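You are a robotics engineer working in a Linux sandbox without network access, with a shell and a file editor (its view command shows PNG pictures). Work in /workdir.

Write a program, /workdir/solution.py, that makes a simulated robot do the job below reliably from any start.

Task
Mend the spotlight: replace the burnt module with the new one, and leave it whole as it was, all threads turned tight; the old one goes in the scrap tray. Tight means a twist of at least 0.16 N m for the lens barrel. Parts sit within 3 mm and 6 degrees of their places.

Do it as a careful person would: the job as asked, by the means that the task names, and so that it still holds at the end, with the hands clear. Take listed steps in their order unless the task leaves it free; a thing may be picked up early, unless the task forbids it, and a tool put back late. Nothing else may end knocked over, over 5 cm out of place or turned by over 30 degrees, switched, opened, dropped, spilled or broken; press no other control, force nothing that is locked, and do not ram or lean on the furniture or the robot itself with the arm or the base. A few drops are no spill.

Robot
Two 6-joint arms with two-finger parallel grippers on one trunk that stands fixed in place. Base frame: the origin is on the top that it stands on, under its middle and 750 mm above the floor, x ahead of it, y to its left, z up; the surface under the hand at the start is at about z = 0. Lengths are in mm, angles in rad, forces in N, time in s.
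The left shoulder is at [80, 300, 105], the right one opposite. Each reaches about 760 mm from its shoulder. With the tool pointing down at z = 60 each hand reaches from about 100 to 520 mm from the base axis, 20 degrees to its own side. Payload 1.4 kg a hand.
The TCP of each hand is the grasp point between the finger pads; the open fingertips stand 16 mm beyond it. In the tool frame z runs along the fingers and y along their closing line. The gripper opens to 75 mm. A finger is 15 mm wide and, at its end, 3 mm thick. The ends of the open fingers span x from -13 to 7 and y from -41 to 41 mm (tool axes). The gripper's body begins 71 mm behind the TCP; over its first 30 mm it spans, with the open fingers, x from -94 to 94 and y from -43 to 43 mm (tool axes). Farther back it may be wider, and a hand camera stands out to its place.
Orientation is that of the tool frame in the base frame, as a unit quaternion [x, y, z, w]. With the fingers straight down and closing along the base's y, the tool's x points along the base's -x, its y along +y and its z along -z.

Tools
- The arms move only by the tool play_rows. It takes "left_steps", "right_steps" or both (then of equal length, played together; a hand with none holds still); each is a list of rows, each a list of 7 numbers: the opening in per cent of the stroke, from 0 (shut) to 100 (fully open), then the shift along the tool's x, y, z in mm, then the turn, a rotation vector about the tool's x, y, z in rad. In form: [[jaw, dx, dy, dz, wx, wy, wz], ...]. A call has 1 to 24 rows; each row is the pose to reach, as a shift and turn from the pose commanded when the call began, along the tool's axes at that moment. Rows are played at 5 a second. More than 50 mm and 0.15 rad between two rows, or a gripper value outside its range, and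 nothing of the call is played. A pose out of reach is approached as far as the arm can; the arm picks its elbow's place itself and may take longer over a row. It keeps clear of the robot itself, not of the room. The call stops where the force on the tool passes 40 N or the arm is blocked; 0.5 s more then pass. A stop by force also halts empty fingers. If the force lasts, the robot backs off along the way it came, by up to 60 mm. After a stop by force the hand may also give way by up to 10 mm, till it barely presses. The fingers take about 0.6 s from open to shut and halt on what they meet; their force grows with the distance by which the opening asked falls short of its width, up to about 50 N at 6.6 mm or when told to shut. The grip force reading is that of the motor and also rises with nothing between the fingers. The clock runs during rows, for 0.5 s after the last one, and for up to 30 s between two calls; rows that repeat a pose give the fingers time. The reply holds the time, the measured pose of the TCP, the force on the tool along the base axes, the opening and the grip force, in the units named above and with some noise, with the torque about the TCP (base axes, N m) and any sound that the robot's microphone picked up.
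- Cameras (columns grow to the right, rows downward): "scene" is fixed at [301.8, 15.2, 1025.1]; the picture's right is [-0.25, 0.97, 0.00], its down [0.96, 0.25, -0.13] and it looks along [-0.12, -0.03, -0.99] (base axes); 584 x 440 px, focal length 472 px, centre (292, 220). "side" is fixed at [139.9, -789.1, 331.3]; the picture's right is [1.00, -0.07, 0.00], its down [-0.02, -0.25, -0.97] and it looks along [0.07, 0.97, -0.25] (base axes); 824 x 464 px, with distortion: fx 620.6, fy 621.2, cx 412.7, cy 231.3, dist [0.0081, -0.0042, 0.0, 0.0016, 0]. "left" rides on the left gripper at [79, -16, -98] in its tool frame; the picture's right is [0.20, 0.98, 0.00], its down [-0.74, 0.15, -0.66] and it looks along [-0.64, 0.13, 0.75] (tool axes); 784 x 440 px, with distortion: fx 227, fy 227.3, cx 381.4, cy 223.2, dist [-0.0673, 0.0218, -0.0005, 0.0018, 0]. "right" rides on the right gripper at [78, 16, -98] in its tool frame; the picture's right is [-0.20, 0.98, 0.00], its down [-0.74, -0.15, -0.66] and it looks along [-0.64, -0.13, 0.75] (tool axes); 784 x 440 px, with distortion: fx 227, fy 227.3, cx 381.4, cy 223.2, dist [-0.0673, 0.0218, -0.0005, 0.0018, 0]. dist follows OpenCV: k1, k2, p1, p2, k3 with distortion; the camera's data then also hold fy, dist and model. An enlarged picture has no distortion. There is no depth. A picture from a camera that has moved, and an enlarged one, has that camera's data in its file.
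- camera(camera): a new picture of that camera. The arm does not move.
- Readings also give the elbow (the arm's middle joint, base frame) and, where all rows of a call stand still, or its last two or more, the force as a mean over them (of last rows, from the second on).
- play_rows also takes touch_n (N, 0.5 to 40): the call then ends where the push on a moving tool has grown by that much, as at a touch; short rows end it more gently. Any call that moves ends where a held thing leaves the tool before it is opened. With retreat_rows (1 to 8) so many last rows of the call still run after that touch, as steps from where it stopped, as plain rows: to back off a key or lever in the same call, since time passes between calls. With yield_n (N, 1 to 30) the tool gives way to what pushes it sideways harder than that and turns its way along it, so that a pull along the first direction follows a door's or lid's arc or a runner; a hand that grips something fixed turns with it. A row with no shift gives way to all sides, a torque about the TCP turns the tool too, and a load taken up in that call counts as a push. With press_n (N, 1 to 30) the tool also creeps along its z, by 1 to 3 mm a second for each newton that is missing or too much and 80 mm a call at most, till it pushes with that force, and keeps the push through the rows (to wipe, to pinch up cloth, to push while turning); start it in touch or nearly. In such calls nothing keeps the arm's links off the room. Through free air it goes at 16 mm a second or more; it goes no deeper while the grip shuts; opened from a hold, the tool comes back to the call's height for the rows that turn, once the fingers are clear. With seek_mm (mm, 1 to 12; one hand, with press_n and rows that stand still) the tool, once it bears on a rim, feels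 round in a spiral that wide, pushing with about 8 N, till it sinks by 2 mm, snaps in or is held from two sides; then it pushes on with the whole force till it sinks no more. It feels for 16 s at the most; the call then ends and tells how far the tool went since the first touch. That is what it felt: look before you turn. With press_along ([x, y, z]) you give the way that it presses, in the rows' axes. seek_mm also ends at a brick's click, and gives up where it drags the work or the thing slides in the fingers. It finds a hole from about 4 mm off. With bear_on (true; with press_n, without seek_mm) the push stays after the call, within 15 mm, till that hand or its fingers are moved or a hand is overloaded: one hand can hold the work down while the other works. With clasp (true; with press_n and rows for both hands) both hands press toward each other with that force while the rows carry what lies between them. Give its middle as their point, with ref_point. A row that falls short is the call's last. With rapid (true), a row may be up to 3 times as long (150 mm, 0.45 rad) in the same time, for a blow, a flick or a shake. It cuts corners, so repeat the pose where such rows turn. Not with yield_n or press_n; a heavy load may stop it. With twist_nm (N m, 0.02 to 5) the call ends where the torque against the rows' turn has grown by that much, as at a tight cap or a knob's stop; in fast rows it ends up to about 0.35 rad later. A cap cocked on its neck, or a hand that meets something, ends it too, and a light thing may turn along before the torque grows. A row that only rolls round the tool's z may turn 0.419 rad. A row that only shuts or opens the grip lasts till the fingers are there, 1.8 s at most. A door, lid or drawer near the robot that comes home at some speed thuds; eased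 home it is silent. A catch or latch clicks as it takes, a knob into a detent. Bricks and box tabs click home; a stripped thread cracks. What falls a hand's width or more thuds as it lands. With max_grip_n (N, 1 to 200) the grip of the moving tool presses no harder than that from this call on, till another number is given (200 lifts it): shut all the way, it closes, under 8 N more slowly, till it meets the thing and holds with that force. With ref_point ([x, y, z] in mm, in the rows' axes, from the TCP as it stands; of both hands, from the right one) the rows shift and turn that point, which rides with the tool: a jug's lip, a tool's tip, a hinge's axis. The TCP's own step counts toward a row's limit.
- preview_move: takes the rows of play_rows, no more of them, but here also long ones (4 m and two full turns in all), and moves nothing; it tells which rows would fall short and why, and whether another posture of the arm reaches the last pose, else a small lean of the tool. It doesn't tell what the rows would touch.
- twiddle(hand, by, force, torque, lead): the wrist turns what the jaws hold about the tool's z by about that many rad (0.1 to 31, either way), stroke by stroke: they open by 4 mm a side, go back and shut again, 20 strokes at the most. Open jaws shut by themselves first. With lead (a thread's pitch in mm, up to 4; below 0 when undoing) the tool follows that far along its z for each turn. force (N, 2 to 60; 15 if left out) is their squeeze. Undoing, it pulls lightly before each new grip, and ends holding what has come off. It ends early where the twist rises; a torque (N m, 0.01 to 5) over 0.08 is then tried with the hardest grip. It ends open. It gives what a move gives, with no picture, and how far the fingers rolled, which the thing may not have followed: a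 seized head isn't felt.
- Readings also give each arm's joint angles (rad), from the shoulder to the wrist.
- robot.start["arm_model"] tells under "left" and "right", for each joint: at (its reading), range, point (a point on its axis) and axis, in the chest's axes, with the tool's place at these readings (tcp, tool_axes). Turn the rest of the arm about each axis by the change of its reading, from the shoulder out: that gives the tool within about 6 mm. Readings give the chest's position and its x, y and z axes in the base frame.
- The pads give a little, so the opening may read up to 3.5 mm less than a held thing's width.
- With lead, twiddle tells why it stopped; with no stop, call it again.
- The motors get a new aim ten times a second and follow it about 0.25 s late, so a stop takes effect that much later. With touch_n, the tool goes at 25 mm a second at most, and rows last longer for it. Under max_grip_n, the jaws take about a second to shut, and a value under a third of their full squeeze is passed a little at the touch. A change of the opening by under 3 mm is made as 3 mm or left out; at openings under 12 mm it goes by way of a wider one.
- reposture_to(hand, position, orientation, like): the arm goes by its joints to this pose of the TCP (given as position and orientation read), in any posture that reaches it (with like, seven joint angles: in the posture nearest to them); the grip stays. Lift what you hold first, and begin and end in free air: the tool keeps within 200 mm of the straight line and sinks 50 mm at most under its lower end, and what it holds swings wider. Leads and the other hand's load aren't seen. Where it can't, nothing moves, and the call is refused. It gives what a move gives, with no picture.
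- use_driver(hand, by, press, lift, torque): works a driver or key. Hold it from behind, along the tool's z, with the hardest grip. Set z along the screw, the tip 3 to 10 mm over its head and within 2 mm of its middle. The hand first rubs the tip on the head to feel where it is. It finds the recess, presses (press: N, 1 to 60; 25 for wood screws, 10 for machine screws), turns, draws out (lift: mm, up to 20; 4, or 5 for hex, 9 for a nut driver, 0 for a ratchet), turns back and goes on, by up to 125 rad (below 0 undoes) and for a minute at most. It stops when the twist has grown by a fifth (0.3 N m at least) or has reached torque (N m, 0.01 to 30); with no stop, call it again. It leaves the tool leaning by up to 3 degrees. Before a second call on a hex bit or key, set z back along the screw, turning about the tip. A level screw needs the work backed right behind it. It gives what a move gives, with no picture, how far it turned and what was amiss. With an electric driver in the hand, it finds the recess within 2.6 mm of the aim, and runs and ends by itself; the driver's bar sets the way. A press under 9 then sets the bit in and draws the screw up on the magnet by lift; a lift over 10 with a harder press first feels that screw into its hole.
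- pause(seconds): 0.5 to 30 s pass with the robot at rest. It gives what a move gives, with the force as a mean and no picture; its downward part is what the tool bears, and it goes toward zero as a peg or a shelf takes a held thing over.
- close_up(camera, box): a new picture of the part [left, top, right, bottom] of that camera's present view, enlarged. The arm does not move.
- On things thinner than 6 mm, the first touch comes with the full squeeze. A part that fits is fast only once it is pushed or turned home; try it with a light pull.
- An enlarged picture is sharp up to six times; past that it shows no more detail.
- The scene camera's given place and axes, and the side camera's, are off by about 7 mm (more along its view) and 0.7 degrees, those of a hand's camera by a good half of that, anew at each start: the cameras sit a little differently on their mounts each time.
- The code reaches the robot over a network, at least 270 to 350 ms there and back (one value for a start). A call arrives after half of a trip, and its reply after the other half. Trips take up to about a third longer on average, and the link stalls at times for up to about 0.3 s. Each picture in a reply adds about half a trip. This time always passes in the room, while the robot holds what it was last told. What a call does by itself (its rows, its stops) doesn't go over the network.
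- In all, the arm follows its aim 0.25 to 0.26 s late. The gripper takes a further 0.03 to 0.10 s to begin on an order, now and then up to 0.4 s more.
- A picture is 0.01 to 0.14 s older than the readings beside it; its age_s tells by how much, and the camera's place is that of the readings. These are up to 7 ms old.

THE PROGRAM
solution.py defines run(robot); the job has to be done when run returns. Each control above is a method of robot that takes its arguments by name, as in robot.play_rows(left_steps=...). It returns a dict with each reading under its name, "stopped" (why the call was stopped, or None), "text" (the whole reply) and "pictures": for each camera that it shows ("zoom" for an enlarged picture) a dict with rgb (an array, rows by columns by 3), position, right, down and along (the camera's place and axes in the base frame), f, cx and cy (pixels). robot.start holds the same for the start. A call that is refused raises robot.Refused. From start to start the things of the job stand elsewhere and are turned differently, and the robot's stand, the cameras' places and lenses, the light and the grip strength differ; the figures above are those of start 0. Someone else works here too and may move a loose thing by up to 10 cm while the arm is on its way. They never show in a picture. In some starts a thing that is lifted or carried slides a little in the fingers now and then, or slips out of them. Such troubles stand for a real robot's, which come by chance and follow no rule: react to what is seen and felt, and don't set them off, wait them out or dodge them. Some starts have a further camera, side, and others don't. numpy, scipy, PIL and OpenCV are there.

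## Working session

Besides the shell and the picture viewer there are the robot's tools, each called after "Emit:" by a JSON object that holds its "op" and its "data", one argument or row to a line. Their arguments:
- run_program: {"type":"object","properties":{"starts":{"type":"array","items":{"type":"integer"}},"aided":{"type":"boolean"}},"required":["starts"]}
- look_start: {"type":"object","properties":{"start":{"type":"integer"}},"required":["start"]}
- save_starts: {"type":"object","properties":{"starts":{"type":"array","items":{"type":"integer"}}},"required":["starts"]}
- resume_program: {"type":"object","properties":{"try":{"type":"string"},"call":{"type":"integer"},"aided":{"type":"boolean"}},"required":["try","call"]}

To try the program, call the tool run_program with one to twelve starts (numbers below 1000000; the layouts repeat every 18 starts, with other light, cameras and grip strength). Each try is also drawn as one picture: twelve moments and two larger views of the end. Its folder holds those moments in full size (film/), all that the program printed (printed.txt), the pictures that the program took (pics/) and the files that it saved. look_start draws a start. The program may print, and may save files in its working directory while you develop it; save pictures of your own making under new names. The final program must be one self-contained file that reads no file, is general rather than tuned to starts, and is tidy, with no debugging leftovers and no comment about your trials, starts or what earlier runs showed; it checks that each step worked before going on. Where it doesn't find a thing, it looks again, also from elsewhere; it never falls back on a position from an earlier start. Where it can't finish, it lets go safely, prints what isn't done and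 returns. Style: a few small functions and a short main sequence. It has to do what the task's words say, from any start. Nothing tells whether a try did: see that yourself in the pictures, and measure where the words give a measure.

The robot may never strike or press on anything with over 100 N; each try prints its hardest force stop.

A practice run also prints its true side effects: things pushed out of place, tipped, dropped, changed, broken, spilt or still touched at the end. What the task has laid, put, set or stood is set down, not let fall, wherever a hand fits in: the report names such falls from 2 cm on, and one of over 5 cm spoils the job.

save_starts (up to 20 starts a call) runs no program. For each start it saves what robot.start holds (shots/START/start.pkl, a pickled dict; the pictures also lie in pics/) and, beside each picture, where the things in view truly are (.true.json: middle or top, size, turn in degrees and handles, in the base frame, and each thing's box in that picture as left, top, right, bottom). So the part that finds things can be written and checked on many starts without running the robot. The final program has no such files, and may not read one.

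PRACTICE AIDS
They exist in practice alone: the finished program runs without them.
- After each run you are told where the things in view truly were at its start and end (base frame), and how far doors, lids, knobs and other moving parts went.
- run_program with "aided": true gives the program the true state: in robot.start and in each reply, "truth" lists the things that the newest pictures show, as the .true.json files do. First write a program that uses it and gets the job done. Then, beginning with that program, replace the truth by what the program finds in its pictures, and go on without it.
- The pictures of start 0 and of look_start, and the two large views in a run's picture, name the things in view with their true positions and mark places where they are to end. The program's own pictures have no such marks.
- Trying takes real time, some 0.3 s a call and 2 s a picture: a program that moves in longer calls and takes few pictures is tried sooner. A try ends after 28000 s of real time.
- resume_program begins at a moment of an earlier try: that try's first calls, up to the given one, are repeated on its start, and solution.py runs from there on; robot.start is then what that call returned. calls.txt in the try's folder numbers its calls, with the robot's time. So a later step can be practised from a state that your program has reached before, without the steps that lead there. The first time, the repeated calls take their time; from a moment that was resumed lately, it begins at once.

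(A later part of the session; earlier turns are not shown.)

Emit:
{"op": "run_program", "data": {
  "starts": [0,1,2,4,27,42],
  "aided": true
}}

```text
start 0: the program ran to its end; ended at 674 s after 322 calls; force stops 0; side effects: none; picture: runs/019_start0/film.png
truly, at the start (base frame, mm): spotlight body middle [235.0, 17.0, 41.0], turned -67.0 degrees; new module middle [192.0, -181.0, 9.0], turned -35.0 degrees; reflector cup middle [235.0, 17.0, 96.0], turned -67.0 degrees; lens barrel middle [235.0, 17.0, 91.0], turned -67.0 degrees; burnt module middle [235.0, 17.0, 83.0], turned -67.0 degrees; scrap top [255.0, 290.0, 4.0], turned -87.0 degrees; scrap tray middle [255.0, 290.0, 14.0], turned -87.0 degrees; blue tote middle [625.0, -400.0, 50.0], turned -91.0 degrees; leaflet middle [570.0, 91.0, 133.0], turned -76.0 degrees
truly, at the end (base frame, mm): spotlight body middle [235.0, 17.0, 41.0], turned -67.0 degrees; new module middle [235.0, 18.0, 83.0], turned -67.0 degrees; reflector cup middle [235.0, 18.0, 96.0], turned -70.0 degrees; lens barrel middle [235.0, 17.0, 91.0], turned -127.0 degrees; burnt module middle [257.0, 284.0, 13.0], turned 19.0 degrees; scrap top [255.0, 290.0, 4.0], turned -87.0 degrees; scrap tray middle [255.0, 290.0, 14.0], turned -87.0 degrees; blue tote middle [625.0, -400.0, 50.0], turned -91.0 degrees
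2] lag [ 0.2  5.1 -1.8] [2.2 0.2 0.2] F [-0.8, -1.9, -0.8] Mz 0.05 open 53.0
[102 635s]    play l 17 {'twist_nm': 0.3} p [224.4  13.  107.5] lag [ 2.5  5.1 -1.7] [ 2.  -0.3  0. ] F [-0.9, -0.3, 0.3] Mz 0.01 open 53.0
[103 635s] fix 0.94 [ 0.1  0.  -0.2] [-0.   0.  -0.2]
[103 635s] see lens barrel 0.92 [-0.1 -0.1 -0.8] [ 0.   0.1 -0. ] at [-0.2 -0.4 62.4] [  -0.2   -0.4 -163.1] TRUE [235.0, 17.0] yaw -34.0 tilt 0 z 63.0
[103 637s]    play l 2  p [227.   14.9 107.1] lag [-0.1  3.1 -1.5] [1.7 0.3 0.2] F [-0.7, 0.4, 0.2] Mz 0.01 open 75.0
[103 642s]    play l 18  p [225.6  16.7 107.9] lag [-2.4 -0.7 -0.2] [1.3 0.3 0.4] F [-0.9, 0.3, -0.9] Mz 0.0 open 75.0
[103 644s]    play l 2 {'max_grip_n': 25} p [225.7  15.1 107.6] lag [-2.5  0.9  0.1] [1.2 0.5 0.2] F [-0.7, 0.5, -0.3] Mz 0.02 open 53.2
[103 650s]    play l 24 {'twist_nm': 0.3} p [226.6  13.8 107.5] lag [-2.6  3.7 -0.7] [ 0.8  0.5 -0.4] F [0.5, -1.6, 0.7] Mz 0.0 open 53.0
[103 657s]    play l 24 {'twist_nm': 0.3} p [225.6  12.7 106.9] lag [ 0.1  5.4 -1.2] [ 2.2  0.1 -1.6] F [-0.5, -2.1, 0.5] Mz 0.21 open 53.0
[103 659s]    play l 17 {'twist_nm': 0.3} p [224.7  12.2 107.1] lag [ 2.2  5.7 -2.4] [  2.2  -1.5 -18. ] F [-1.5, -0.2, 0.7] Mz 0.04 open 53.0 stopped in row 9 (left hand): the torque grew by the amount asked; the commanded pose is now the measured one
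[104 659s] fix 0.94 [ 0.9  0.  -0.5] [ 0.2 -0.3  0.6]
[104 659s] see lens barrel 0.91 [ 0.2 -0.1 -0.5] [-0. -0. -0.] at [-0.  -0.5 61.9] [  -0.1   -0.5 -163.1] TRUE [235.0, 17.0] yaw -127.0 tilt 0 z 62.0
[104 661s]    play l 2  p [225.5  12.3 106.6] lag [0.1 0.  0. ] [-0.   0.  -1.1] F [-2.0, 0.4, -0.7] Mz 0.2 open 53.0
[104 662s]    play l 2  p [225.6  12.3 106.5] lag [0.  0.  0.1] [-0.1  0.1 -2.1] F [-1.7, -0.4, 0.7] Mz 0.33 open 53.0
[104 664s]    play l 2  p [225.8  12.4 106.5] lag [-0.2 -0.1  0.1] [-0.1 -0.  -3.1] F [-3.5, -0.4, 0.2] Mz 0.58 open 53.0
[104 665s]    play l 2  p [226.6  12.1 106.3] lag [-1.   0.2  0.3] [ 0.2  0.9 -0.6] F [-1.3, 1.5, -0.9] Mz 0.02 open 75.0
[104 665s] STEP scrap burnt module
[104 671s]    play l 24  p [303.  384.6 150.3] lag [2.3 1.3 1.9] [-0.   0.3  0.8] F [-0.9, -0.4, -1.0] Mz -0.02 open 75.0
[104 673s]    play l 8  p [259.2 466.  158. ] lag [-0.3  1.3  1.5] [-0.2  0.4  0.4] F [-0.9, -1.1, -0.5] Mz -0.02 open 75.0
[104 673s] find body 0.8857422 [226.  16.]
[104 673s] find tray 58.0 [247.48 289.9    0.  ]
[104 673s] find burnt module 0.9158481 [250. 284.   0.] [70.34 51.22 35.53] next 0.15145014
real 875.296258687973

start 1: the program ran to its end; ended at 588 s after 294 calls; force stops 0; side effects: none; picture: runs/019_start1/film.png
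truly, at the start (base frame, mm): spotlight body middle [155.0, -66.0, 41.0], turned -50.0 degrees; new module middle [218.0, -205.0, 9.0], turned -7.0 degrees; reflector cup middle [155.0, -66.0, 96.0], turned -50.0 degrees; lens barrel middle [155.0, -66.0, 91.0], turned -50.0 degrees; burnt module middle [155.0, -66.0, 83.0], turned -50.0 degrees; scrap top [205.0, 140.0, 4.0], turned -87.0 degrees; scrap tray middle [205.0, 140.0, 14.0], turned -87.0 degrees; leaflet middle [430.0, -43.0, 133.0], turned -77.0 degrees; blue tote middle [575.0, -550.0, 50.0], turned -91.0 degrees
truly, at the end (base frame, mm): spotlight body middle [155.0, -66.0, 41.0], turned -50.0 degrees; new module middle [155.0, -66.0, 83.0], turned 130.0 degrees; reflector cup middle [156.0, -66.0, 96.0], turned -51.0 degrees; lens barrel middle [155.0, -66.0, 91.0], turned -83.0 degrees; burnt module middle [211.0, 135.0, 13.0], turned -47.0 degrees; scrap top [205.0, 140.0, 4.0], turned -87.0 degrees; blue tote middle [575.0, -550.0, 50.0], turned -91.0 degrees; scrap tray middle [205.0, 140.0, 14.0], turned -87.0 degrees; leaflet middle [430.0, -43.0, 133.0], turned -77.0 degrees
-0.7 -0.3  0.1] [-0.6  0.3 -1.2] F [-0.3, -0.3, 1.1] Mz 0.07 open 53.9
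[95 549s]    play r 17 {'twist_nm': 0.3} p [152.3 -78.4 107. ] lag [-0.6 -0.1 -0.7] [-0.7  0.2 -0.9] F [0.2, 0.1, -0.4] Mz 0.06 open 53.9
[96 549s] fix 0.94 [ 0.1 -0.   0.2] [ 0.  -0.1  0. ]
[96 549s] see lens barrel 0.93 [-0.   0.  -0.7] [-0.   0.1 -0. ] at [ 0.1  0.  62.7] [  0.   -0.  -52.1] TRUE [155.0, -66.0] yaw 15.0 tilt 0 z 63.0
[96 551s]    play r 2  p [152.8 -78.8 106.7] lag [-1.1  0.3 -0.2] [-0.5  0.3 -0.7] F [0.7, -0.9, 0.7] Mz 0.01 open 75.0
[96 555s]    play r 17  p [155.7 -79.8 106.7] lag [-0.1 -0.3  1.8] [-0.4  0.5  0. ] F [0.3, -0.7, -0.9] Mz 0.0 open 75.0
[96 557s]    play r 2 {'max_grip_n': 25} p [155.9 -79.3 107.5] lag [-0.3 -0.8  1. ] [-0.5  0.6 -0.4] F [-0.7, -0.7, -0.3] Mz -0.04 open 53.9
[96 563s]    play r 24 {'twist_nm': 0.3} p [154.2 -79.3 107.2] lag [-0.4 -1.2  0.3] [-0.   0.  -0.8] F [-0.3, 0.0, 1.4] Mz 0.06 open 53.6
[96 569s]    play r 24 {'twist_nm': 0.3} p [153.1 -78.8 106.9] lag [-0.8 -0.7 -0.6] [-0.6  0.4 -1.6] F [0.4, -0.7, -0.3] Mz 0.15 open 53.6
[96 574s]    play r 17 {'twist_nm': 0.3} p [155.5 -77.8 106.6] lag [-3.6 -0.7 -1. ] [-0.6  1.5 -4.7] F [0.5, 0.1, 0.3] Mz -0.11 open 53.0 stopped in row 16 (right hand): the torque grew by the amount asked; the commanded pose is now the measured one
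[97 574s] fix 0.94 [-0.3  0.2  0.2] [-0.   0.2 -0. ]
[97 574s] see lens barrel 0.92 [ 0.1 -0.  -0.5] [ 0.  -0.1  0. ] at [ 0.2  0.  62.2] [  0.1  -0.1 -52.1] TRUE [155.0, -66.0] yaw -83.0 tilt 0 z 62.0
[97 576s]    play r 2  p [155.2 -77.5 106.8] lag [ 0.  -0.1  0. ] [ 0.  -0.  -1.1] F [0.2, -0.3, -0.7] Mz 0.19 open 53.0
[97 577s]    play r 2  p [155.1 -77.4 106.8] lag [ 0.1 -0.2  0. ] [ 0.1 -0.1 -2.1] F [0.6, -0.8, -0.2] Mz 0.32 open 53.0
[97 578s]    play r 2  p [155.1 -77.5 106.8] lag [ 0.1 -0.1  0. ] [ 0.1 -0.1 -3.2] F [1.3, -0.5, 0.5] Mz 0.46 open 53.0
[97 579s]    play r 2  p [154.7 -76.5 107.2] lag [ 0.4 -1.1 -0.4] [-0.6 -0.2 -0.9] F [0.5, -0.3, -0.6] Mz 0.03 open 75.0
[97 579s] STEP scrap burnt module
[97 585s]    play r 24  p [ 291.  -369.3  152.5] lag [ 1.1 -0.2 -0.3] [ 0.3 -0.2  0.1] F [-0.6, 0.0, -0.4] Mz -0.02 open 75.0
[97 588s]    play r 9  p [ 257.7 -466.3  159.9] lag [ 0.8 -1.6 -0.1] [ 0.6 -0.1 -0. ] F [-1.5, 1.1, -0.3] Mz -0.06 open 75.0
[97 588s] find body 0.87962955 [154. -78.]
[97 588s] find tray 57.575195 [206.65 125.98   0.  ]
[97 588s] find burnt module 0.95412207 [212. 120.   0.] [79.49 58.09 39.91] next 0.16885193
real 787.0357210636139

start 2: the program ran to its end; ended at 426 s after 202 calls; force stops 0; side effects: none; picture: runs/019_start2/film.png
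truly, at the start (base frame, mm): spotlight body middle [363.0, -54.0, 41.0], turned -63.0 degrees; new module middle [355.0, -259.0, 9.0], turned -86.0 degrees; reflector cup middle [363.0, -54.0, 96.0], turned -63.0 degrees; lens barrel middle [363.0, -54.0, 91.0], turned -63.0 degrees; burnt module middle [363.0, -54.0, 83.0], turned -63.0 degrees; scrap top [305.0, 140.0, 4.0], turned -87.0 degrees; scrap tray middle [305.0, 140.0, 14.0], turned -87.0 degrees; leaflet middle [612.0, -120.0, 133.0], turned -93.0 degrees; blue tote middle [675.0, -550.0, 50.0], turned -91.0 degrees
truly, at the end (base frame, mm): spotlight body middle [363.0, -54.0, 41.0], turned -63.0 degrees; new module middle [355.0, -259.0, 9.0], turned -86.0 degrees; reflector cup middle [177.0, 36.0, 11.0], turned -46.0 degrees; lens barrel middle [192.0, -77.0, 29.0], turned -77.0 degrees; burnt module middle [362.0, -54.0, 83.0], turned -63.0 degrees; scrap top [305.0, 140.0, 4.0], turned -87.0 degrees; scrap tray middle [305.0, 140.0, 14.0], turned -87.0 degrees; blue tote middle [675.0, -550.0, 50.0], turned -91.0 degrees
930398 [188. -78.   0.] [50.89 55.65 54.19] next 0.42460445
[53 394s] find new module 0.950407 [ 352. -262.    0.] [179.16 175.28 147.98] next 0.3703897
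[53 394s] find reflector cup 0.9189194 [174.  34.   0.] [56.44 68.5  62.5 ] next 0.33479828
[53 394s] plan burnt module [(0.9, 'left', -50, 20), (0.83, 'left', -80, 20), (0.8, 'left', -65, 20)]
[53 397s]    play l 2  p [266.6 464.3 160.6] lag [-0.2  1.4  1. ] [-0.2 -0.   0.1] F [-1.0, -0.2, -0.8] Mz -0.02 open 59.2
[53 403s]    play l 24  p [331.9 -27.1 127.5] lag [ 3.3 -1.7 -1.5] [ 0.5 -0.3  0. ] F [0.6, 0.2, 0.4] Mz -0.01 open 59.2
[53 405s]    play l 3  p [353.5 -51.5 127.2] lag [ 2.9 -2.6 -0.7] [ 0.4 -0.4 -0.1] F [-0.9, 0.8, -0.7] Mz -0.02 open 59.2
[54 405s] fix 0.92 [ -9.9 -10.1   0.9] [-1.6 -1.9  1.5]
[55 405s] fix 0.93 [ 0.  -0.1 -0. ] [ 0.  -0.   0.1]
[55 405s] see burnt module 0.98 [ 0.2 -0.6 -0.6] [  0.   -0.5 -90.4] at [ 0.2 -0.6 73.4] [  0.   -0.5 -90.4] TRUE [362.0, -54.0] yaw -63.0 tilt 0 z 74.0
[55 408s]    play l 3  p [359.  -55.1 113. ] lag [ 0.6 -2.  -2.1] [-0.   0.4 -0.2] F [-1.8, 1.8, -0.2] Mz 0.02 open 59.2
[56 408s] fix 0.97 [-0.  -0.2 -0.2] [ 0.1 -0.1  0.1]
[56 408s] see burnt module 0.99 [-0.3  0.1  0.3] [0.  0.2 0. ] at [-0.1 -0.5 73.7] [ -0.1  -0.3 -90.4] TRUE [362.0, -54.0] yaw -63.0 tilt 0 z 74.0
[56 410s]    play l 3  p [357.2 -55.1  91.2] lag [-0.1 -1.7  1.7] [-0.5 -0.2 -0.1] F [-0.8, -0.8, 0.6] Mz -0.03 open 59.2
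[57 410s] fix 0.94 [ 0.1  0.2 -0.1] [ 0.1 -0.  -0.1]
[57 410s] see burnt module 0.99 [ 0.  -0.   0.1] [0.  0.1 0. ] at [-0.1 -0.5 73.7] [ -0.1  -0.3 -90.3] TRUE [362.0, -54.0] yaw -63.0 tilt 0 z 74.0
[57 412s]    play l 2  p [357.5 -55.5  88.9] lag [-1.4 -0.8  6. ] [-0.9 -0.6 -0.1] F [1.0, -0.6, 0.2] Mz -0.03 open 59.2
[57 415s]    play l 2 {'max_grip_n': 20} p [357.6 -55.2  87.8] lag [-1.5 -1.1  7.1] [-0.6 -0.6  0.1] F [1.3, -1.2, -0.6] Mz -0.12 open 43.2
[57 415s] TROUBLE the fingers did not close on the burnt module
Setback: the fingers did not close on the burnt module
[57 419s]    play l 2  p [357.5 -55.2  87.9] lag [-1.4 -1.1  7. ] [-0.6 -0.6  0.1] F [0.1, -0.4, 0.6] Mz -0.02 open 59.2
[57 424s]    play l 24  p [258.6 466.3 141.7] lag [ 0.5  1.  -0.2] [-0.2 -0.1  0. ] F [-1.4, -0.6, -0.7] Mz -0.03 open 59.2
[57 426s]    play l 3  p [258.9 466.5 160.1] lag [ 0.2  0.8 -0.4] [-0.3 -0.1  0.1] F [0.1, -0.4, -0.3] Mz 0.01 open 59.2
Not done: scrap burnt module, put_on new module, put_on reflector cup, screw_on lens barrel, scrap burnt module
real 506.88621163368225

start 4: the program ran to its end; ended at 607 s after 309 calls; force stops 0; side effects: none; picture: runs/019_start4/film.png
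truly, at the start (base frame, mm): spotlight body middle [274.0, -203.0, 41.0], turned -104.0 degrees; new module middle [316.0, 16.0, 9.0], turned 176.0 degrees; reflector cup middle [274.0, -203.0, 96.0], turned -104.0 degrees; lens barrel middle [274.0, -203.0, 91.0], turned -104.0 degrees; burnt module middle [274.0, -203.0, 83.0], turned -104.0 degrees; scrap top [255.0, 190.0, 4.0], turned -87.0 degrees; scrap tray middle [255.0, 190.0, 14.0], turned -87.0 degrees; blue tote middle [625.0, -500.0, 50.0], turned -91.0 degrees; leaflet middle [642.0, 0.0, 133.0], turned -85.0 degrees
truly, at the end (base frame, mm): spotlight body middle [274.0, -203.0, 41.0], turned -104.0 degrees; new module middle [275.0, -204.0, 83.0], turned 76.0 degrees; reflector cup middle [275.0, -204.0, 96.0], turned -105.0 degrees; lens barrel middle [274.0, -203.0, 91.0], turned -141.0 degrees; burnt module middle [263.0, 205.0, 13.0], turned -25.0 degrees; scrap top [255.0, 190.0, 4.0], turned -87.0 degrees; scrap tray middle [255.0, 190.0, 14.0], turned -87.0 degrees; blue tote middle [625.0, -500.0, 50.0], turned -91.0 degrees
0.6, 0.1] Mz 0.05 open 53.2
[103 571s]    play r 18 {'twist_nm': 0.3} p [ 274.6 -225.1  108.1] lag [-0.3 -0.3 -1.6] [-0.5 -0.2 -0.6] F [1.0, 0.4, 0.4] Mz -0.05 open 53.0
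[104 571s] fix 0.96 [ 0.1 -0.1 -0. ] [ 0.1 -0.1  0.1]
[104 571s] see lens barrel 0.91 [-0.  -0.  -0.6] [ 0. -0. -0.] at [ 0.2 -0.2 62.6] [  0.   -0.1 -40.5] TRUE [274.0, -203.0] yaw -47.0 tilt 0 z 63.0
[104 573s]    play r 2  p [ 274.8 -225.1  106.6] lag [-0.4 -0.4  0. ] [-0.4 -0.5 -0.5] F [1.1, -0.4, -0.1] Mz 0.0 open 75.0
[104 577s]    play r 17  p [ 276.3 -229.3  107.5] lag [-0.7 -0.   0.6] [0.3 0.2 0.1] F [-0.7, 0.8, 0.0] Mz 0.01 open 75.0
[104 580s]    play r 2 {'max_grip_n': 25} p [ 276.5 -229.9  107.7] lag [-0.9  0.6  0.5] [ 0.2  0.  -0.2] F [-1.8, 1.3, -0.3] Mz 0.01 open 53.5
[104 585s]    play r 24 {'twist_nm': 0.3} p [ 275.1 -228.4  107.7] lag [-0.8  0.2 -0.2] [ 0.  -0.9 -1. ] F [-0.7, 1.2, 1.2] Mz 0.04 open 53.5
[104 592s]    play r 24 {'twist_nm': 0.3} p [ 275.  -227.5  107.5] lag [-1.2  1.  -1. ] [-0.3  0.2 -2. ] F [-0.9, -0.8, 0.8] Mz 0.19 open 53.4
[104 594s]    play r 18 {'twist_nm': 0.3} p [ 274.9 -226.1  107.4] lag [-0.8  1.  -1.8] [  0.6   0.1 -17.4] F [0.3, -0.5, 1.5] Mz -0.08 open 53.4 stopped in row 11 (right hand): the torque grew by the amount asked; the commanded pose is now the measured one
[105 594s] fix 0.96 [-0.2  0.6 -0.1] [0.  0.1 0.2]
[105 594s] see lens barrel 0.89 [ 0.1  0.1 -0.5] [0. 0. 0.] at [ 0.2 -0.1 62.1] [  0.   -0.1 -40.5] TRUE [274.0, -203.0] yaw -141.0 tilt 0 z 62.0
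[105 596s]    play r 2  p [ 274.6 -225.3  107.3] lag [ 0.1 -0.2  0. ] [-0.  -0.  -1.1] F [0.4, -1.1, -0.8] Mz 0.19 open 53.4
[105 597s]    play r 2  p [ 274.6 -225.1  107.3] lag [ 0.1 -0.4  0. ] [-0.   0.  -2.2] F [-0.3, -1.0, 0.7] Mz 0.33 open 53.4
[105 599s]    play r 2  p [ 274.5 -225.1  107.3] lag [ 0.2 -0.4  0. ] [-0.   0.1 -3.2] F [0.2, -4.0, 0.2] Mz 0.56 open 53.4
[105 600s]    play r 2  p [ 273.9 -224.9  106.7] lag [ 0.8 -0.6  0.7] [-0.3 -0.1 -0.4] F [0.6, -0.3, -1.1] Mz 0.03 open 75.0
[105 600s] STEP scrap burnt module
[105 606s]    play r 24  p [ 257.4 -466.4  157.7] lag [ 1.2 -1.3  1.9] [ 0.3  0.1 -0. ] F [0.4, 1.1, -0.3] Mz -0.05 open 75.0
[105 607s]    play r 1  p [ 257.5 -466.5  157.7] lag [ 1.1 -1.2  1.9] [ 0.3  0.1 -0. ] F [-0.5, 0.7, -0.3] Mz -0.01 open 75.0
[105 607s] find body 0.8540039 [ 276. -226.]
[105 607s] find tray 56.787598 [252.64 167.81   0.  ]
[105 607s] find burnt module 0.926909 [260. 182.   0.] [75.87 55.64 38.56] next 0.13227043
real 822.3848624229431

start 27: the program ran to its end; ended at 571 s after 292 calls; force stops 0; side effects: none; picture: runs/019_start27/film.png
truly, at the start (base frame, mm): spotlight body middle [181.0, -90.0, 41.0], turned -67.0 degrees; new module middle [369.0, -83.0, 9.0], turned 133.0 degrees; reflector cup middle [181.0, -90.0, 96.0], turned -67.0 degrees; lens barrel middle [181.0, -90.0, 91.0], turned -67.0 degrees; burnt module middle [181.0, -90.0, 83.0], turned -67.0 degrees; scrap top [305.0, 190.0, 4.0], turned -87.0 degrees; scrap tray middle [305.0, 190.0, 14.0], turned -87.0 degrees; leaflet middle [607.0, 60.0, 133.0], turned -107.0 degrees; blue tote middle [675.0, -500.0, 50.0], turned -91.0 degrees
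truly, at the end (base frame, mm): spotlight body middle [182.0, -90.0, 41.0], turned -67.0 degrees; new module middle [182.0, -90.0, 83.0], turned 113.0 degrees; reflector cup middle [182.0, -90.0, 96.0], turned -67.0 degrees; lens barrel middle [182.0, -90.0, 91.0], turned -106.0 degrees; burnt module middle [308.0, 199.0, 13.0], turned -45.0 degrees; scrap top [305.0, 190.0, 4.0], turned -87.0 degrees; scrap tray middle [305.0, 190.0, 14.0], turned -87.0 degrees; blue tote middle [675.0, -500.0, 50.0], turned -91.0 degrees
1. ] [-1.1  0.  -1.1] F [0.0, -0.5, -0.3] Mz 0.06 open 53.6
[95 532s] fix 0.97 [-0.2  0.3 -0.1] [ 0. -0. -0.]
[95 532s] see lens barrel 0.92 [ 0.  -0.1 -0.6] [-0.1  0.  -0. ] at [ 0.2 -0.1 62.7] [   0.1   -0.1 -124. ] TRUE [182.0, -90.0] yaw -6.0 tilt 0 z 63.0
[95 534s]    play r 2  p [ 185.9 -115.4  107.4] lag [-0.9 -0.3 -0.9] [-1.3  0.3 -0.4] F [0.0, -0.8, 1.2] Mz 0.05 open 74.7
[95 538s]    play r 17  p [ 188.7 -120.1  107.1] lag [-0.2  1.7  1.4] [-0.6  0.5  0.1] F [-1.2, 0.2, -0.7] Mz 0.01 open 74.7
[95 540s]    play r 2 {'max_grip_n': 25} p [ 189.4 -119.   106.9] lag [-0.9  0.6  1.6] [-0.6  0.4 -0.2] F [-0.7, 0.1, 0.4] Mz -0.01 open 54.0
[95 546s]    play r 24 {'twist_nm': 0.3} p [ 187.4 -118.7  106.8] lag [-0.6  0.3  0.8] [-0.5 -0.5 -1. ] F [0.0, 1.6, 0.5] Mz 0.04 open 54.0
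[95 551s]    play r 24 {'twist_nm': 0.3} p [ 185.4 -117.   107. ] lag [ 0.  -0.2 -0.3] [-0.9  0.  -1.4] F [-0.9, -1.6, -1.1] Mz 0.18 open 54.0
[95 556s]    play r 17 {'twist_nm': 0.3} p [ 186.3 -116.1  107. ] lag [-0.9  0.  -0.9] [-0.7  0.2 -9.1] F [0.5, -1.3, 0.3] Mz -0.16 open 54.0 stopped in row 14 (right hand): the torque grew by the amount asked; the commanded pose is now the measured one
[96 556s] fix 0.95 [ 0.2 -0.2  0.2] [ 0.   0.1 -0.1]
[96 556s] see lens barrel 0.92 [-0.   0.1 -0.5] [-0.  0.  0.] at [ 0.2 -0.  62.2] [   0.1   -0.1 -124. ] TRUE [182.0, -90.0] yaw -106.0 tilt 0 z 62.0
[96 558s]    play r 2  p [ 186.5 -116.3  107.2] lag [-0.1  0.   0. ] [-0.  0. -1.] F [1.1, -0.6, -0.4] Mz 0.09 open 54.0
[96 559s]    play r 2  p [ 186.5 -116.3  107.2] lag [-0.1  0.   0. ] [-0.   0.  -2.2] F [1.1, -0.4, -0.3] Mz 0.15 open 54.0
[96 560s]    play r 2  p [ 186.4 -116.1  107.3] lag [ 0.  -0.2 -0.1] [-0.1  0.  -3. ] F [0.2, -1.2, -0.4] Mz 0.35 open 54.0
[96 562s]    play r 2  p [ 186.9 -116.2  107.3] lag [-0.5 -0.1 -0.1] [-0.1  0.4 -3.3] F [0.5, -1.2, 0.4] Mz 0.4 open 54.0
[96 563s]    play r 2  p [ 185.9 -116.4  106.9] lag [0.4 0.1 0.3] [-0.4 -0.  -1. ] F [-0.2, -0.5, -0.2] Mz 0.04 open 74.7
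[96 563s] STEP scrap burnt module
[96 568s]    play r 24  p [ 262.4 -409.6  149.5] lag [-1.2 -1.5  3. ] [ 0.3 -0.2 -0.6] F [-0.2, 0.9, -0.2] Mz 0.0 open 74.7
[96 570s]    play r 6  p [ 259.8 -466.4  158. ] lag [-1.  -0.5  1.7] [ 0.2 -0.1 -0.3] F [-0.8, 1.7, -0.5] Mz -0.01 open 74.7
[96 570s] find body 0.89404297 [ 188. -116.]
[96 570s] find tray 57.968994 [309.31 165.14   0.  ]
[96 570s] find burnt module 0.90838766 [312. 174.   0.] [72.89 52.59 36.59] next 0.22999442
real 783.6690418720245

start 42: the program ran to its end; ended at 445 s after 201 calls; force stops 0; side effects: none; picture: runs/019_start42/film.png
truly, at the start (base frame, mm): spotlight body middle [264.0, -79.0, 41.0], turned -87.0 degrees; new module middle [294.0, -197.0, 9.0], turned -170.0 degrees; reflector cup middle [264.0, -79.0, 96.0], turned -87.0 degrees; lens barrel middle [264.0, -79.0, 91.0], turned -87.0 degrees; burnt module middle [264.0, -79.0, 83.0], turned -87.0 degrees; scrap top [255.0, 140.0, 4.0], turned -87.0 degrees; scrap tray middle [255.0, 140.0, 14.0], turned -87.0 degrees; leaflet middle [565.0, 14.0, 133.0], turned -104.0 degrees; blue tote middle [625.0, -550.0, 50.0], turned -91.0 degrees
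truly, at the end (base frame, mm): spotlight body middle [264.0, -79.0, 41.0], turned -87.0 degrees; new module middle [294.0, -197.0, 9.0], turned -170.0 degrees; reflector cup middle [322.0, -357.0, 11.0], turned -145.0 degrees; lens barrel middle [392.0, -254.0, 29.0], turned -171.0 degrees; burnt module middle [264.0, -79.0, 83.0], turned -87.0 degrees; scrap top [255.0, 140.0, 4.0], turned -87.0 degrees; scrap tray middle [255.0, 140.0, 14.0], turned -87.0 degrees; blue tote middle [625.0, -550.0, 50.0], turned -91.0 degrees
0.6 -1. ] F [1.2, 0.4, -0.2] Mz 0.01 open 59.5
[54 410s] find reflector cup 0.616991 [ 282. -220.    0.] [61.2  49.82 36.01] next 0.3184931
[54 415s]    play l 20  p [259.4 464.8 157.3] lag [-0.6  2.7  2.7] [0.3 0.2 0.2] F [-0.5, -1.1, -0.9] Mz -0.01 open 59.5
[54 415s] plan burnt module [(1.02, 'left', -76, 20), (0.95, 'left', -91, 20), (0.9, 'left', -1, 20)]
[54 417s]    play l 2  p [259.4 465.  157.4] lag [-0.6  2.5  2.6] [0.3 0.2 0.2] F [-0.8, -0.3, 0.4] Mz 0.01 open 59.5
[54 423s]    play l 24  p [212.4  27.  122.3] lag [-0.2 -3.7  2.4] [-0.7 -0.3 -1.2] F [-1.1, 2.1, -1.0] Mz 0.03 open 59.5
[54 424s]    play l 5  p [254.8 -50.8 127.1] lag [-1.4 -0.8 -0.6] [ 0.2  0.4 -0.7] F [-0.6, 1.1, -0.5] Mz 0.05 open 59.5
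[55 424s] fix 0.94 [-16.4  10.    4.3] [-2.9 -3.  -4.5]
[56 424s] fix 0.95 [0.1 0.  0.1] [-0.1 -0.  -0. ]
[56 424s] see burnt module 0.99 [-0.1 -0.9 -0.7] [ -0.1  -0.4 -90. ] at [-0.1 -0.9 73.3] [ -0.1  -0.4 -90. ] TRUE [264.0, -79.0] yaw -87.0 tilt 0 z 74.0
[56 428s]    play l 3  p [253.4 -53.4 111.9] lag [-1.4 -0.2 -1.4] [-0.1  0.6  0.4] F [-1.1, 1.6, -0.4] Mz 0.01 open 59.5
[57 428s] fix 0.91 [-0.2 -0.5 -0.9] [-0.  -0.1 -0.1]
[57 428s] see burnt module 0.98 [-0.2  0.3  0.3] [-0.   0.1 -0.5] at [-0.3 -0.6 73.5] [ -0.2  -0.3 -90.5] TRUE [264.0, -79.0] yaw -87.0 tilt 0 z 74.0
[57 430s]    play l 3  p [253.3 -51.9  91.1] lag [-1.3 -0.7  2.4] [-0.5 -0.   0.4] F [-0.1, 0.2, 1.0] Mz 0.0 open 59.5
[58 430s] fix 0.94 [ 0.   0.2 -0.3] [ 0.2 -0.1 -0.1]
[58 430s] see burnt module 0.98 [0.  0.  0.2] [-0.  -0.   0.1] at [-0.3 -0.5 73.7] [ -0.2  -0.3 -90.3] TRUE [264.0, -79.0] yaw -87.0 tilt 0 z 74.0
[58 432s]    play l 2  p [253.1 -52.6  90.7] lag [-1.2 -0.2  5. ] [-0.8 -0.5  0. ] F [0.1, -0.7, 0.0] Mz 0.01 open 59.5
[58 434s]    play l 2 {'max_grip_n': 20} p [253.9 -52.7  90.3] lag [-2.  -0.1  5.4] [-0.6 -0.3  0.1] F [0.3, -0.6, -0.3] Mz -0.07 open 43.1
[58 434s] TROUBLE the fingers did not close on the burnt module
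Setback: the fingers did not close on the burnt module
[58 437s]    play l 2  p [253.5 -52.9  90.4] lag [-1.6  0.1  5.3] [-0.7 -0.2  0.1] F [0.8, -0.1, 0.3] Mz -0.03 open 59.1
[58 443s]    play l 24  p [281.9 429.  121.2] lag [0.2 1.6 1.6] [0.1 0.3 0.2] F [-0.2, -0.4, 0.0] Mz -0.01 open 59.1
[58 445s]    play l 6  p [259.4 465.1 158.3] lag [-0.8  1.6  0.9] [ 0.1 -0.   0.2] F [-0.7, 0.5, 0.6] Mz -0.04 open 59.1
Not done: scrap burnt module, put_on new module, put_on reflector cup, screw_on lens barrel, scrap burnt module
real 504.64749479293823
```

```bash
cd /workdir; ls runs | tail -12; for s in 2 42; do echo == $s; grep -n -E "TROUBLE|STEP|plan|find " runs/019_start$s/printed.txt | cut -c1-220; done
```

```text
015_start1
015_start2
015_start3
015_start4
015_start5
016_start0
019_start0
019_start1
019_start2
019_start27
019_start4
019_start42
== 2
1:[0 0s] STEP take_off lens barrel
4:[0 7s] find body 0.8711972 [358. -56.]
5:[0 7s] find tray 58.0 [301.49 135.57   0.  ]
6:[0 7s] find new module 0.9462057 [ 352. -262.    0.] [177.82 174.04 146.67] next -0.10478537
7:[0 7s] plan lens barrel [(0.51, 'right', 39, 20), (0.49, 'right', 24, 20), (0.49, 'right', 54, 20)]
103:[23 184s] STEP take_off reflector cup
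105:[23 190s] find body 0.8594519 [360. -58.]
106:[23 190s] find tray 58.0 [301.49 135.57   0.  ]
107:[23 190s] find lens barrel 0.99299395 [188. -78.   0.] [50.99 55.82 54.26] next 0.249598
108:[23 190s] find new module 0.9496614 [ 352. -262.    0.] [179.04 175.04 147.63] next -0.102638125
109:[23 190s] plan reflector cup [(0.61, 'right', 39, 20), (0.59, 'right', 24, 20), (0.59, 'right', 54, 20)]
136:[32 224s] STEP scrap burnt module
139:[32 233s] find body 0.8565421 [360. -58.]
140:[32 233s] find tray 58.0 [301.5  135.36   0.  ]
141:[32 233s] find lens barrel 0.9929995 [188. -78.   0.] [50.86 55.64 54.06] next 0.41419083
142:[32 233s] find new module 0.9496384 [ 350. -260.    0.] [178.92 174.89 147.88] next 0.3682272
143:[32 233s] find reflector cup 0.916207 [174.  34.   0.] [56.5  68.61 62.73] next 0.32028154
144:[32 233s] plan burnt module [(0.43, 'left', -50, 20), (0.41, 'right', 39, 30), (0.41, 'left', -65, 20)]
161:[37 256s] TROUBLE the fingers did not close on the burnt module
166:[37 267s] find body 0.85851043 [360. -58.]
167:[37 267s] find tray 58.0 [301.53 135.15   0.  ]
168:[37 267s] find lens barrel 0.992891 [188. -78.   0.] [50.83 55.62 54.01] next 0.4257394
169:[37 267s] find new module 0.95011896 [ 352. -262.    0.] [179.15 175.2  147.8 ] next 0.37078428
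170:[37 267s] find reflector cup 0.93588525 [172.  34.   0.] [57.52 70.06 64.42] next 0.33473235
171:[37 267s] plan burnt module [(0.63, 'left', -50, 20), (0.59, 'left', -65, 20), (0.57, 'left', -35, 20)]
186:[41 288s] TROUBLE the fingers did not close on the burnt module
191:[41 298s] find body 0.8560609 [360. -58.]
192:[41 298s] find tray 58.0 [301.53 135.15   0.  ]
193:[41 298s] find lens barrel 0.99321884 [188. -78.   0.] [51.07 55.81 54.35] next 0.4292062
194:[41 298s] find new module 0.95051765 [ 352. -262.    0.] [179.27 175.32 147.93] next 0.38576758
195:[41 298s] find reflector cup 0.93977445 [174.  34.   0.] [56.64 68.64 62.72] next 0.3188037
196:[41 298s] plan burnt module [(0.68, 'left', -65, 20), (0.65, 'left', -35, 20), (0.64, 'left', -20, 20)]
211:[45 320s] TROUBLE the fingers did not close on the burnt module
216:[45 331s] find body 0.85704446 [360. -58.]
217:[45 331s] find tray 58.0 [301.49 135.57   0.  ]
218:[45 331s] find lens barrel 0.99265754 [188. -78.   0.] [50.99 55.88 54.37] next 0.42513743
219:[45 331s] find new module 0.94923717 [ 352. -262.    0.] [178.81 174.89 147.64] next 0.38283652
220:[45 331s] find reflector cup 0.93352324 [174.  34.   0.] [56.66 68.68 62.89] next 0.3210704
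221:[45 331s] plan burnt module [(0.75, 'left', -50, 20), (0.71, 'left', -5, 20), (0.66, 'left', -80, 20)]
236:[49 351s] TROUBLE the fingers did not close on the burnt module
241:[49 362s] find body 0.8580286 [360. -58.]
242:[49 362s] find tray 58.0 [301.5  135.36   0.  ]
243:[49 362s] find lens barrel 0.99263823 [188. -78.   0.] [50.89 55.8  54.21] next 0.42546886
244:[49 362s] find new module 0.9490922 [ 352. -262.    0.] [178.81 174.8  147.57] next 0.38865587
245:[49 362s] find reflector cup 0.9493057 [174.  34.   0.] [56.57 68.6  62.72] next 0.34785345
246:[49 362s] plan burnt module [(0.83, 'left', -50, 20), (0.78, 'left', -80, 20), (0.77, 'left', -65, 20)]
261:[53 383s] TROUBLE the fingers did not close on the burnt module
266:[53 394s] find body 0.8594739 [360. -58.]
267:[53 394s] find tray 58.0 [301.5  135.36   0.  ]
268:[53 394s] find lens barrel 0.9930398 [188. -78.   0.] [50.89 55.65 54.19] next 0.42460445
269:[53 394s] find new module 0.950407 [ 352. -262.    0.] [179.16 175.28 147.98] next 0.3703897
270:[53 394s] find reflector cup 0.9189194 [174.  34.   0.] [56.44 68.5  62.5 ] next 0.33479828
271:[53 394s] plan burnt module [(0.9, 'left', -50, 20), (0.83, 'left', -80, 20), (0.8, 'left', -65, 20)]
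286:[57 415s] TROUBLE the fingers did not close on the burnt module
== 42
1:[0 0s] STEP take_off lens barrel
4:[0 7s] find body 0.9086258 [254. -54.]
5:[0 7s] find tray 58.0 [243.9 167.4   0. ]
6:[0 7s] find new module 0.98141813 [ 284. -170.    0.] [196.39 187.79 151.42] next -0.15496258
7:[0 7s] plan lens barrel [(0.58, 'right', 52, 20), (0.56, 'right', 37, 20), (0.56, 'right', 67, 20)]
107:[24 179s] STEP take_off reflector cup
109:[24 184s] find body 0.90508497 [254. -54.]
110:[24 184s] find tray 58.0 [243.9 167.4   0. ]
111:[24 184s] find lens barrel 0.48954752 [ 378. -228.    0.] [50.83 55.21 54.52] next 0.27992886
112:[24 184s] find new module 0.9857159 [ 284. -170.    0.] [198.14 189.87 153.02] next -0.16259636
113:[24 184s] plan reflector cup [(0.68, 'right', 52, 20), (0.66, 'right', 37, 20), (0.66, 'right', 67, 20)]
140:[33 217s] STEP scrap burnt module
142:[33 221s] find body 0.89962995 [254. -54.]
143:[33 221s] find tray 58.0 [243.9 167.4   0. ]
144:[33 221s] find lens barrel 0.62814814 [ 302. -320.    0.] [76.17 86.94 82.79] next 0.49970558
145:[33 221s] find new module 0.9881063 [ 284. -170.    0.] [200.04 191.79 154.23] next -0.07115574
146:[33 221s] find reflector cup 0.2530126 [180. 134.   0.] [67.79 74.76 63.31] next 0.23339897
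148:[34 227s] find reflector cup 0.20974188 [382. -72.   0.] [51.33 68.7  60.41] next 0.14480142
151:[35 237s] find reflector cup 0.39148724 [ 318. -378.    0.] [111.81 120.21 115.38] next 0.35047415
153:[35 242s] plan burnt module [(0.49, 'right', 52, 30), (0.47, 'left', -76, 20), (0.47, 'left', -61, 20)]
168:[39 260s] TROUBLE the fingers did not close on the burnt module
173:[39 270s] find body 0.90272826 [254. -54.]
174:[39 270s] find tray 58.0 [243.9 167.4   0. ]
175:[39 270s] find lens barrel 0.6420224 [ 300. -322.    0.] [74.9  86.04 81.63] next 0.49504566
176:[39 270s] find new module 0.98811185 [ 284. -170.    0.] [199.84 191.32 154.15] next -0.06347422
177:[39 270s] find reflector cup 0.26763892 [180. 138.   0.] [67.71 74.5  63.5 ] next 0.23227061
179:[40 276s] find reflector cup 0.2481686 [ 322. -132.    0.] [43.82 50.16 48.78] next 0.2328862
182:[41 286s] find reflector cup 0.3268277 [ 312. -136.    0.] [80.34 86.23 84.12] next 0.29505095
184:[41 291s] TROUBLE the reflector cup is not in sight
187:[41 294s] find body 0.903588 [254. -54.]
188:[41 294s] find tray 58.0 [243.9 167.4   0. ]
189:[41 294s] find lens barrel 0.63477695 [ 302. -320.    0.] [75.43 86.11 82.02] next 0.5352086
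190:[41 294s] find new module 0.9860778 [ 284. -170.    0.] [198.15 190.07 153.2 ] next -0.05085807
191:[41 294s] find reflector cup 0.27174798 [180. 134.   0.] [67.33 74.33 62.8 ] next 0.22354761
193:[42 300s] find reflector cup 0.27538013 [ 322. -132.    0.] [44.8  50.82 49.55] next 0.23144837
196:[43 310s] find reflector cup 0.34280547 [ 318. -376.    0.] [109.75 117.96 112.99] next 0.3398035
198:[43 315s] TROUBLE the reflector cup is not in sight
201:[43 318s] find body 0.90198207 [254. -54.]
202:[43 318s] find tray 58.0 [243.9 167.4   0. ]
203:[43 318s] find lens barrel 0.63458145 [ 302. -320.    0.] [75.47 86.03 82.15] next 0.503461
204:[43 318s] find new module 0.9843951 [ 284. -170.    0.] [197.41 189.41 152.51] next -0.052246157
205:[43 318s] find reflector cup 0.26436538 [178. 150.   0.] [63.43 76.85 65.58] next 0.22894032
207:[44 324s] find reflector cup 0.25691688 [ 322. -132.    0.] [43.64 50.23 48.75] next 0.23916318
210:[45 333s] find reflector cup 0.32190037 [ 308. -138.    0.] [90.72 95.01 93.39] next 0.29735732
212:[45 339s] TROUBLE the reflector cup is not in sight
215:[45 342s] find body 0.9059454 [254. -54.]
216:[45 342s] find tray 58.0 [243.9 167.4   0. ]
217:[45 342s] find lens barrel 0.6359471 [ 302. -320.    0.] [75.19 85.96 81.85] next 0.50126535
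218:[45 342s] find new module 0.9844995 [ 284. -170.    0.] [197.68 189.59 152.5 ] next -0.050164364
219:[45 342s] find reflector cup 0.25572258 [180. 136.   0.] [67.5  74.25 63.19] next 0.23670016
221:[46 347s] find reflector cup 0.26899096 [ 322. -134.    0.] [42.67 50.41 48.38] next 0.23434493
224:[47 357s] find reflector cup 0.36692753 [ 318. -376.    0.] [111.32 118.78 114.02] next 0.3462266
226:[47 363s] plan burnt module [(0.78, 'left', -61, 20), (0.76, 'right', -8, 30), (0.76, 'right', 37, 30)]
243:[52 383s] TROUBLE the fingers did not close on the burnt module
248:[52 394s] find body 0.90530205 [254. -54.]
249:[52 394s] find tray 58.0 [243.92 167.6    0.  ]
250:[52 394s] find lens barrel 0.64001906 [ 300. -320.    0.] [71.79 83.34 78.62] next 0.51726675
251:[52 394s] find new module 0.985566 [ 284. -170.    0.] [198.33 189.68 152.92] next -0.06110018
252:[52 394s] find reflector cup 0.25562534 [178. 148.   0.] [63.28 76.88 65.53] next 0.22413126
254:[53 399s] find reflector cup 0.2631207 [ 322. -134.    0.] [42.89 50.96 48.84] next 0.23627444
257:[54 410s] find reflector cup 0.616991 [ 282. -220.    0.] [61.2  49.82 36.01] next 0.3184931
259:[54 415s] plan burnt module [(1.02, 'left', -76, 20), (0.95, 'left', -91, 20), (0.9, 'left', -1, 20)]
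274:[58 434s] TROUBLE the fingers did not close on the burnt module
```

```bash
cd /workdir && sed -n 144,162p runs/019_start2/printed.txt | cut -c1-220; sed -n 171,186p runs/019_start2/printed.txt | cut -c1-220; sed -n 153,168p runs/019_start42/printed.txt | cut -c1-220; ls runs/019_start42/ | tr '\n' ' '; cat mont.py
```

```text
[32 233s] plan burnt module [(0.43, 'left', -50, 20), (0.41, 'right', 39, 30), (0.41, 'left', -65, 20)]
[32 236s]    play l 2  p [259.5 468.6 159.7] lag [-0.5 -1.1  0.3] [-0.1 -0.2 -0.1] F [0.3, -0.7, -0.2] Mz 0.02 open 75.2
[33 236s] mount left [  85.69  -14.38 -101.78] [0.38, 0.44, 0.51, 0.84, 0.84]
[33 238s]    play l 2  p [259.5 468.6 159.7] lag [-0.5 -1.1  0.3] [-0.2 -0.4 -0.2] F [-0.3, 0.7, -0.1] Mz 0.01 open 60.0
[33 244s]    play l 24  p [333.9 -26.6 126.2] lag [ 1.  -1.8 -0.2] [ 0.  -0.4 -0.2] F [-1.1, 0.9, 0.1] Mz -0.01 open 60.0
[33 245s]    play l 3  p [355.8 -53.5 128. ] lag [ 0.6 -0.6 -1.5] [ 0.2 -0.4 -0.2] F [-0.5, 1.3, -1.4] Mz 0.05 open 60.0
[34 245s] fix 0.90 [-10.5 -10.4   0.8] [-1.6 -2.   1.4]
[35 245s] fix 0.93 [ 0. -0. -0.] [-0.  -0.1  0. ]
[35 245s] see burnt module 0.98 [ 0.2 -0.6 -0.6] [  0.   -0.5 -90.4] at [ 0.2 -0.6 73.4] [  0.   -0.5 -90.4] TRUE [362.0, -54.0] yaw -63.0 tilt 0 z 74.0
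[35 249s]    play l 3  p [357.7 -54.6 116.7] lag [-0.3 -0.6 -6.5] [ 0.6  0.5 -0.3] F [0.3, -0.5, 0.5] Mz -0.01 open 60.0
[36 249s] fix 0.95 [0.6 0.  0.2] [ 0.2 -0.   0.1]
[36 249s] see burnt module 0.98 [-0.3  0.   0.3] [-0.   0.2  0. ] at [-0.1 -0.6 73.7] [ -0.1  -0.3 -90.4] TRUE [362.0, -54.0] yaw -63.0 tilt 0 z 74.0
[36 251s]    play l 3  p [357.6 -54.4  94.4] lag [-1.5 -1.  -5.9] [ 0.3  0.6 -0.1] F [0.2, -0.8, 0.1] Mz 0.02 open 60.0
[37 251s] fix 0.95 [ 0.   0.1 -0.1] [0.2 0.  0.1]
[37 251s] see burnt module 0.98 [0.1 0.  0. ] [ 0.  -0.1 -0.1] at [-0.1 -0.6 73.7] [ -0.1  -0.4 -90.5] TRUE [362.0, -54.0] yaw -63.0 tilt 0 z 74.0
[37 253s]    play l 2  p [356.4 -54.8  92.3] lag [-1.6 -0.9 -5. ] [ 0.   0.4 -0. ] F [0.2, -1.1, 0.8] Mz 0.02 open 60.0
[37 256s]    play l 2 {'max_grip_n': 20} p [355.9 -54.   87.9] lag [-1.  -1.7 -0.7] [-0.2  0.   0.5] F [0.0, -0.7, 1.8] Mz -0.09 open 43.2
[37 256s] TROUBLE the fingers did not close on the burnt module
Setback: the fingers did not close on the burnt module
[37 267s] plan burnt module [(0.63, 'left', -50, 20), (0.59, 'left', -65, 20), (0.57, 'left', -35, 20)]
[37 270s]    play l 2  p [267.1 466.4 161.3] lag [-0.4 -0.3  0.1] [-0.2  0.1  0. ] F [-0.3, -0.2, -1.0] Mz 0.02 open 59.2
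[37 276s]    play l 24  p [335.6 -28.8 125.8] lag [-0.2 -0.2  0.2] [ 0.5 -0.3 -0.2] F [-1.5, 1.8, -1.6] Mz 0.02 open 59.2
[37 278s]    play l 3  p [357.8 -54.  127. ] lag [-1.4 -0.1 -0.5] [ 0.5 -0.2 -0.2] F [-0.8, 0.9, -0.8] Mz 0.01 open 59.2
[38 278s] fix 0.92 [-10.5 -10.7   1. ] [-1.6 -1.9  1.4]
[39 278s] fix 0.93 [ 0.1 -0.  -0.1] [-0.  -0.1  0.1]
[39 278s] see burnt module 0.98 [ 0.1 -0.6 -0.6] [ -0.   -0.4 -90.4] at [ 0.1 -0.6 73.4] [ -0.   -0.4 -90.4] TRUE [362.0, -54.0] yaw -63.0 tilt 0 z 74.0
[39 280s]    play l 3  p [358.2 -53.9 112. ] lag [-2.8 -0.8 -1. ] [ 0.1  0.5 -0.4] F [1.0, 0.6, 0.3] Mz -0.01 open 59.2
[40 280s] fix 0.96 [ 0.3  0.2 -0.2] [ 0.2 -0.   0.2]
[40 280s] see burnt module 0.98 [-0.3  0.   0.3] [-0.   0.1 -0. ] at [-0.1 -0.6 73.7] [ -0.1  -0.4 -90.4] TRUE [362.0, -54.0] yaw -63.0 tilt 0 z 74.0
[40 283s]    play l 3  p [355.9 -54.6  93.4] lag [-2.4 -0.9  0.7] [-0.3  0.1 -0.3] F [1.6, -1.7, 0.9] Mz -0.02 open 59.2
[41 283s] fix 0.92 [ 0.5  0.6 -0.7] [ 0.3 -0.1  0. ]
[41 283s] see burnt module 0.98 [-0.   0.   0.1] [0. 0. 0.] at [-0.2 -0.6 73.7] [ -0.1  -0.3 -90.4] TRUE [362.0, -54.0] yaw -63.0 tilt 0 z 74.0
[41 284s]    play l 2  p [355.9 -54.1  87.5] lag [-2.1 -1.5  6.5] [-0.9 -0.3 -0.1] F [1.1, -1.3, -0.4] Mz 0.01 open 59.2
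[41 288s]    play l 2 {'max_grip_n': 20} p [356.2 -54.3  86.6] lag [-2.4 -1.3  7.4] [-1.  -0.3  0.2] F [1.1, -0.9, -0.4] Mz -0.11 open 43.2
[41 288s] TROUBLE the fingers did not close on the burnt module
[35 242s] plan burnt module [(0.49, 'right', 52, 30), (0.47, 'left', -76, 20), (0.47, 'left', -61, 20)]
[35 244s]    play r 2  p [ 257.6 -467.   159.3] lag [ 0.9 -0.5  0.8] [-0.8  0.3 -0.8] F [-1.2, -0.1, -0.4] Mz 0.02 open 60.2
[35 250s]    play r 24  p [248.4 -57.8 127.1] lag [ 3.9  1.6 -1.1] [-0.5 -0.3 -0.5] F [-0.9, -0.3, -0.7] Mz -0.01 open 60.2
[35 251s]    play r 1  p [248.4 -57.8 127.2] lag [ 3.9  1.6 -1.2] [-0.5 -0.3 -0.5] F [-0.9, -1.5, -0.1] Mz 0.04 open 60.2
[36 251s] fix 0.94 [ 0.6 -1.4  0.7] [-0.1 -0.3 -0.1]
[37 251s] fix 0.93 [ 0.   0.1 -0. ] [-0.  -0.1 -0. ]
[37 251s] see burnt module 0.98 [-0.   0.4 -0.4] [  0.5   0.1 -90. ] at [-0.   0.4 73.6] [  0.5   0.1 -90. ] TRUE [264.0, -79.0] yaw -87.0 tilt 0 z 74.0
[37 253s]    play r 3  p [254.2 -54.1 118.1] lag [ 2.1  0.3 -7.2] [-0.9  0.1 -0.7] F [-0.1, 0.9, 1.0] Mz 0.03 open 60.2
[38 253s] fix 0.96 [-0.1 -0.5  0.2] [-0.1  0.1 -0. ]
[38 253s] see burnt module 0.98 [-0.1 -0.2  0.2] [-0.2  0.   0. ] at [-0.2  0.2 73.8] [  0.3  -0.  -90. ] TRUE [264.0, -79.0] yaw -87.0 tilt 0 z 74.0
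[38 255s]    play r 3  p [253.2 -54.8  94.5] lag [ 1.2 -0.6 -6.4] [-0.9  0.  -0.3] F [-0.5, 0.3, 0.0] Mz 0.05 open 60.2
[39 255s] fix 0.92 [ 0.3 -0.4  0. ] [-0.2  0.2 -0. ]
[39 255s] see burnt module 0.98 [-0.1 -0.1  0.1] [-0.1  0.  -0.1] at [-0.2  0.2 73.9] [  0.2  -0.1 -90.1] TRUE [264.0, -79.0] yaw -87.0 tilt 0 z 74.0
[39 257s]    play r 2  p [252.5 -56.6  89.5] lag [ 1.   0.2 -2.5] [-0.6 -0.4 -0.1] F [0.7, 0.9, 0.9] Mz -0.02 open 60.2
[39 260s]    play r 2 {'max_grip_n': 20} p [252.6 -56.8  89.1] lag [ 0.9  0.4 -2.1] [-0.3 -0.2 -0.4] F [-0.6, -0.9, 1.8] Mz 0.08 open 43.6
[39 260s] TROUBLE the fingers did not close on the burnt module
calls.txt film film.png log.pkl p001.jpg p002.jpg p003.jpg p004.jpg p005.jpg p006.jpg p007.jpg p008.jpg p009.jpg p010.jpg p011.jpg p012.jpg p013.jpg p014.jpg p015.jpg p016.jpg p017.jpg p018.jpg p019.jpg p020.jpg p021.jpg p022.jpg p023.jpg p024.jpg p025.jpg p026.jpg p027.jpg p028.jpg p029.jpg p030.jpg p031.jpg p032.jpg p033.jpg p034.jpg p035.jpg p036.jpg p037.jpg p038.jpg p039.jpg p040.jpg p041.jpg p042.jpg p043.jpg p044.jpg p045.jpg p046.jpg p047.jpg p048.jpg p049.jpg p050.jpg p051.jpg p052.jpg p053.jpg p054.jpg p055.jpg p056.jpg p057.jpg p058.jpg pics printed.txt solution.py survey000.jpg survey024.jpg survey033.jpg survey039.jpg survey041.jpg survey043.jpg survey045.jpg survey052.jpg import sys,cv2,numpy as np,glob
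import os
if os.path.exists(sys.argv[1]): os.remove(sys.argv[1])
out,cols,w=sys.argv[1],int(sys.argv[2]),int(sys.argv[3]); ims=[]
for f in sys.argv[4:]:
    im=cv2.imread(f); h=int(w*440/784) if w>0 else 0
    im=cv2.resize(im,(w,int(im.shape[0]*w/im.shape[1])),interpolation=cv2.INTER_AREA)
    cv2.putText(im,f.split('/')[-1][:-4],(4,14),0,0.5,(0,255,255),1); ims.append(im)
rows=[]
for i in range(0,len(ims),cols):
    r=ims[i:i+cols]; H=max(x.shape[0] for x in r); row=np.zeros((H,w*cols,3),np.uint8)
    for j,x in enumerate(r): row[:x.shape[0],j*w:j*w+w]=x
    rows.append(row)
cv2.imwrite(out,np.vstack(rows))
```

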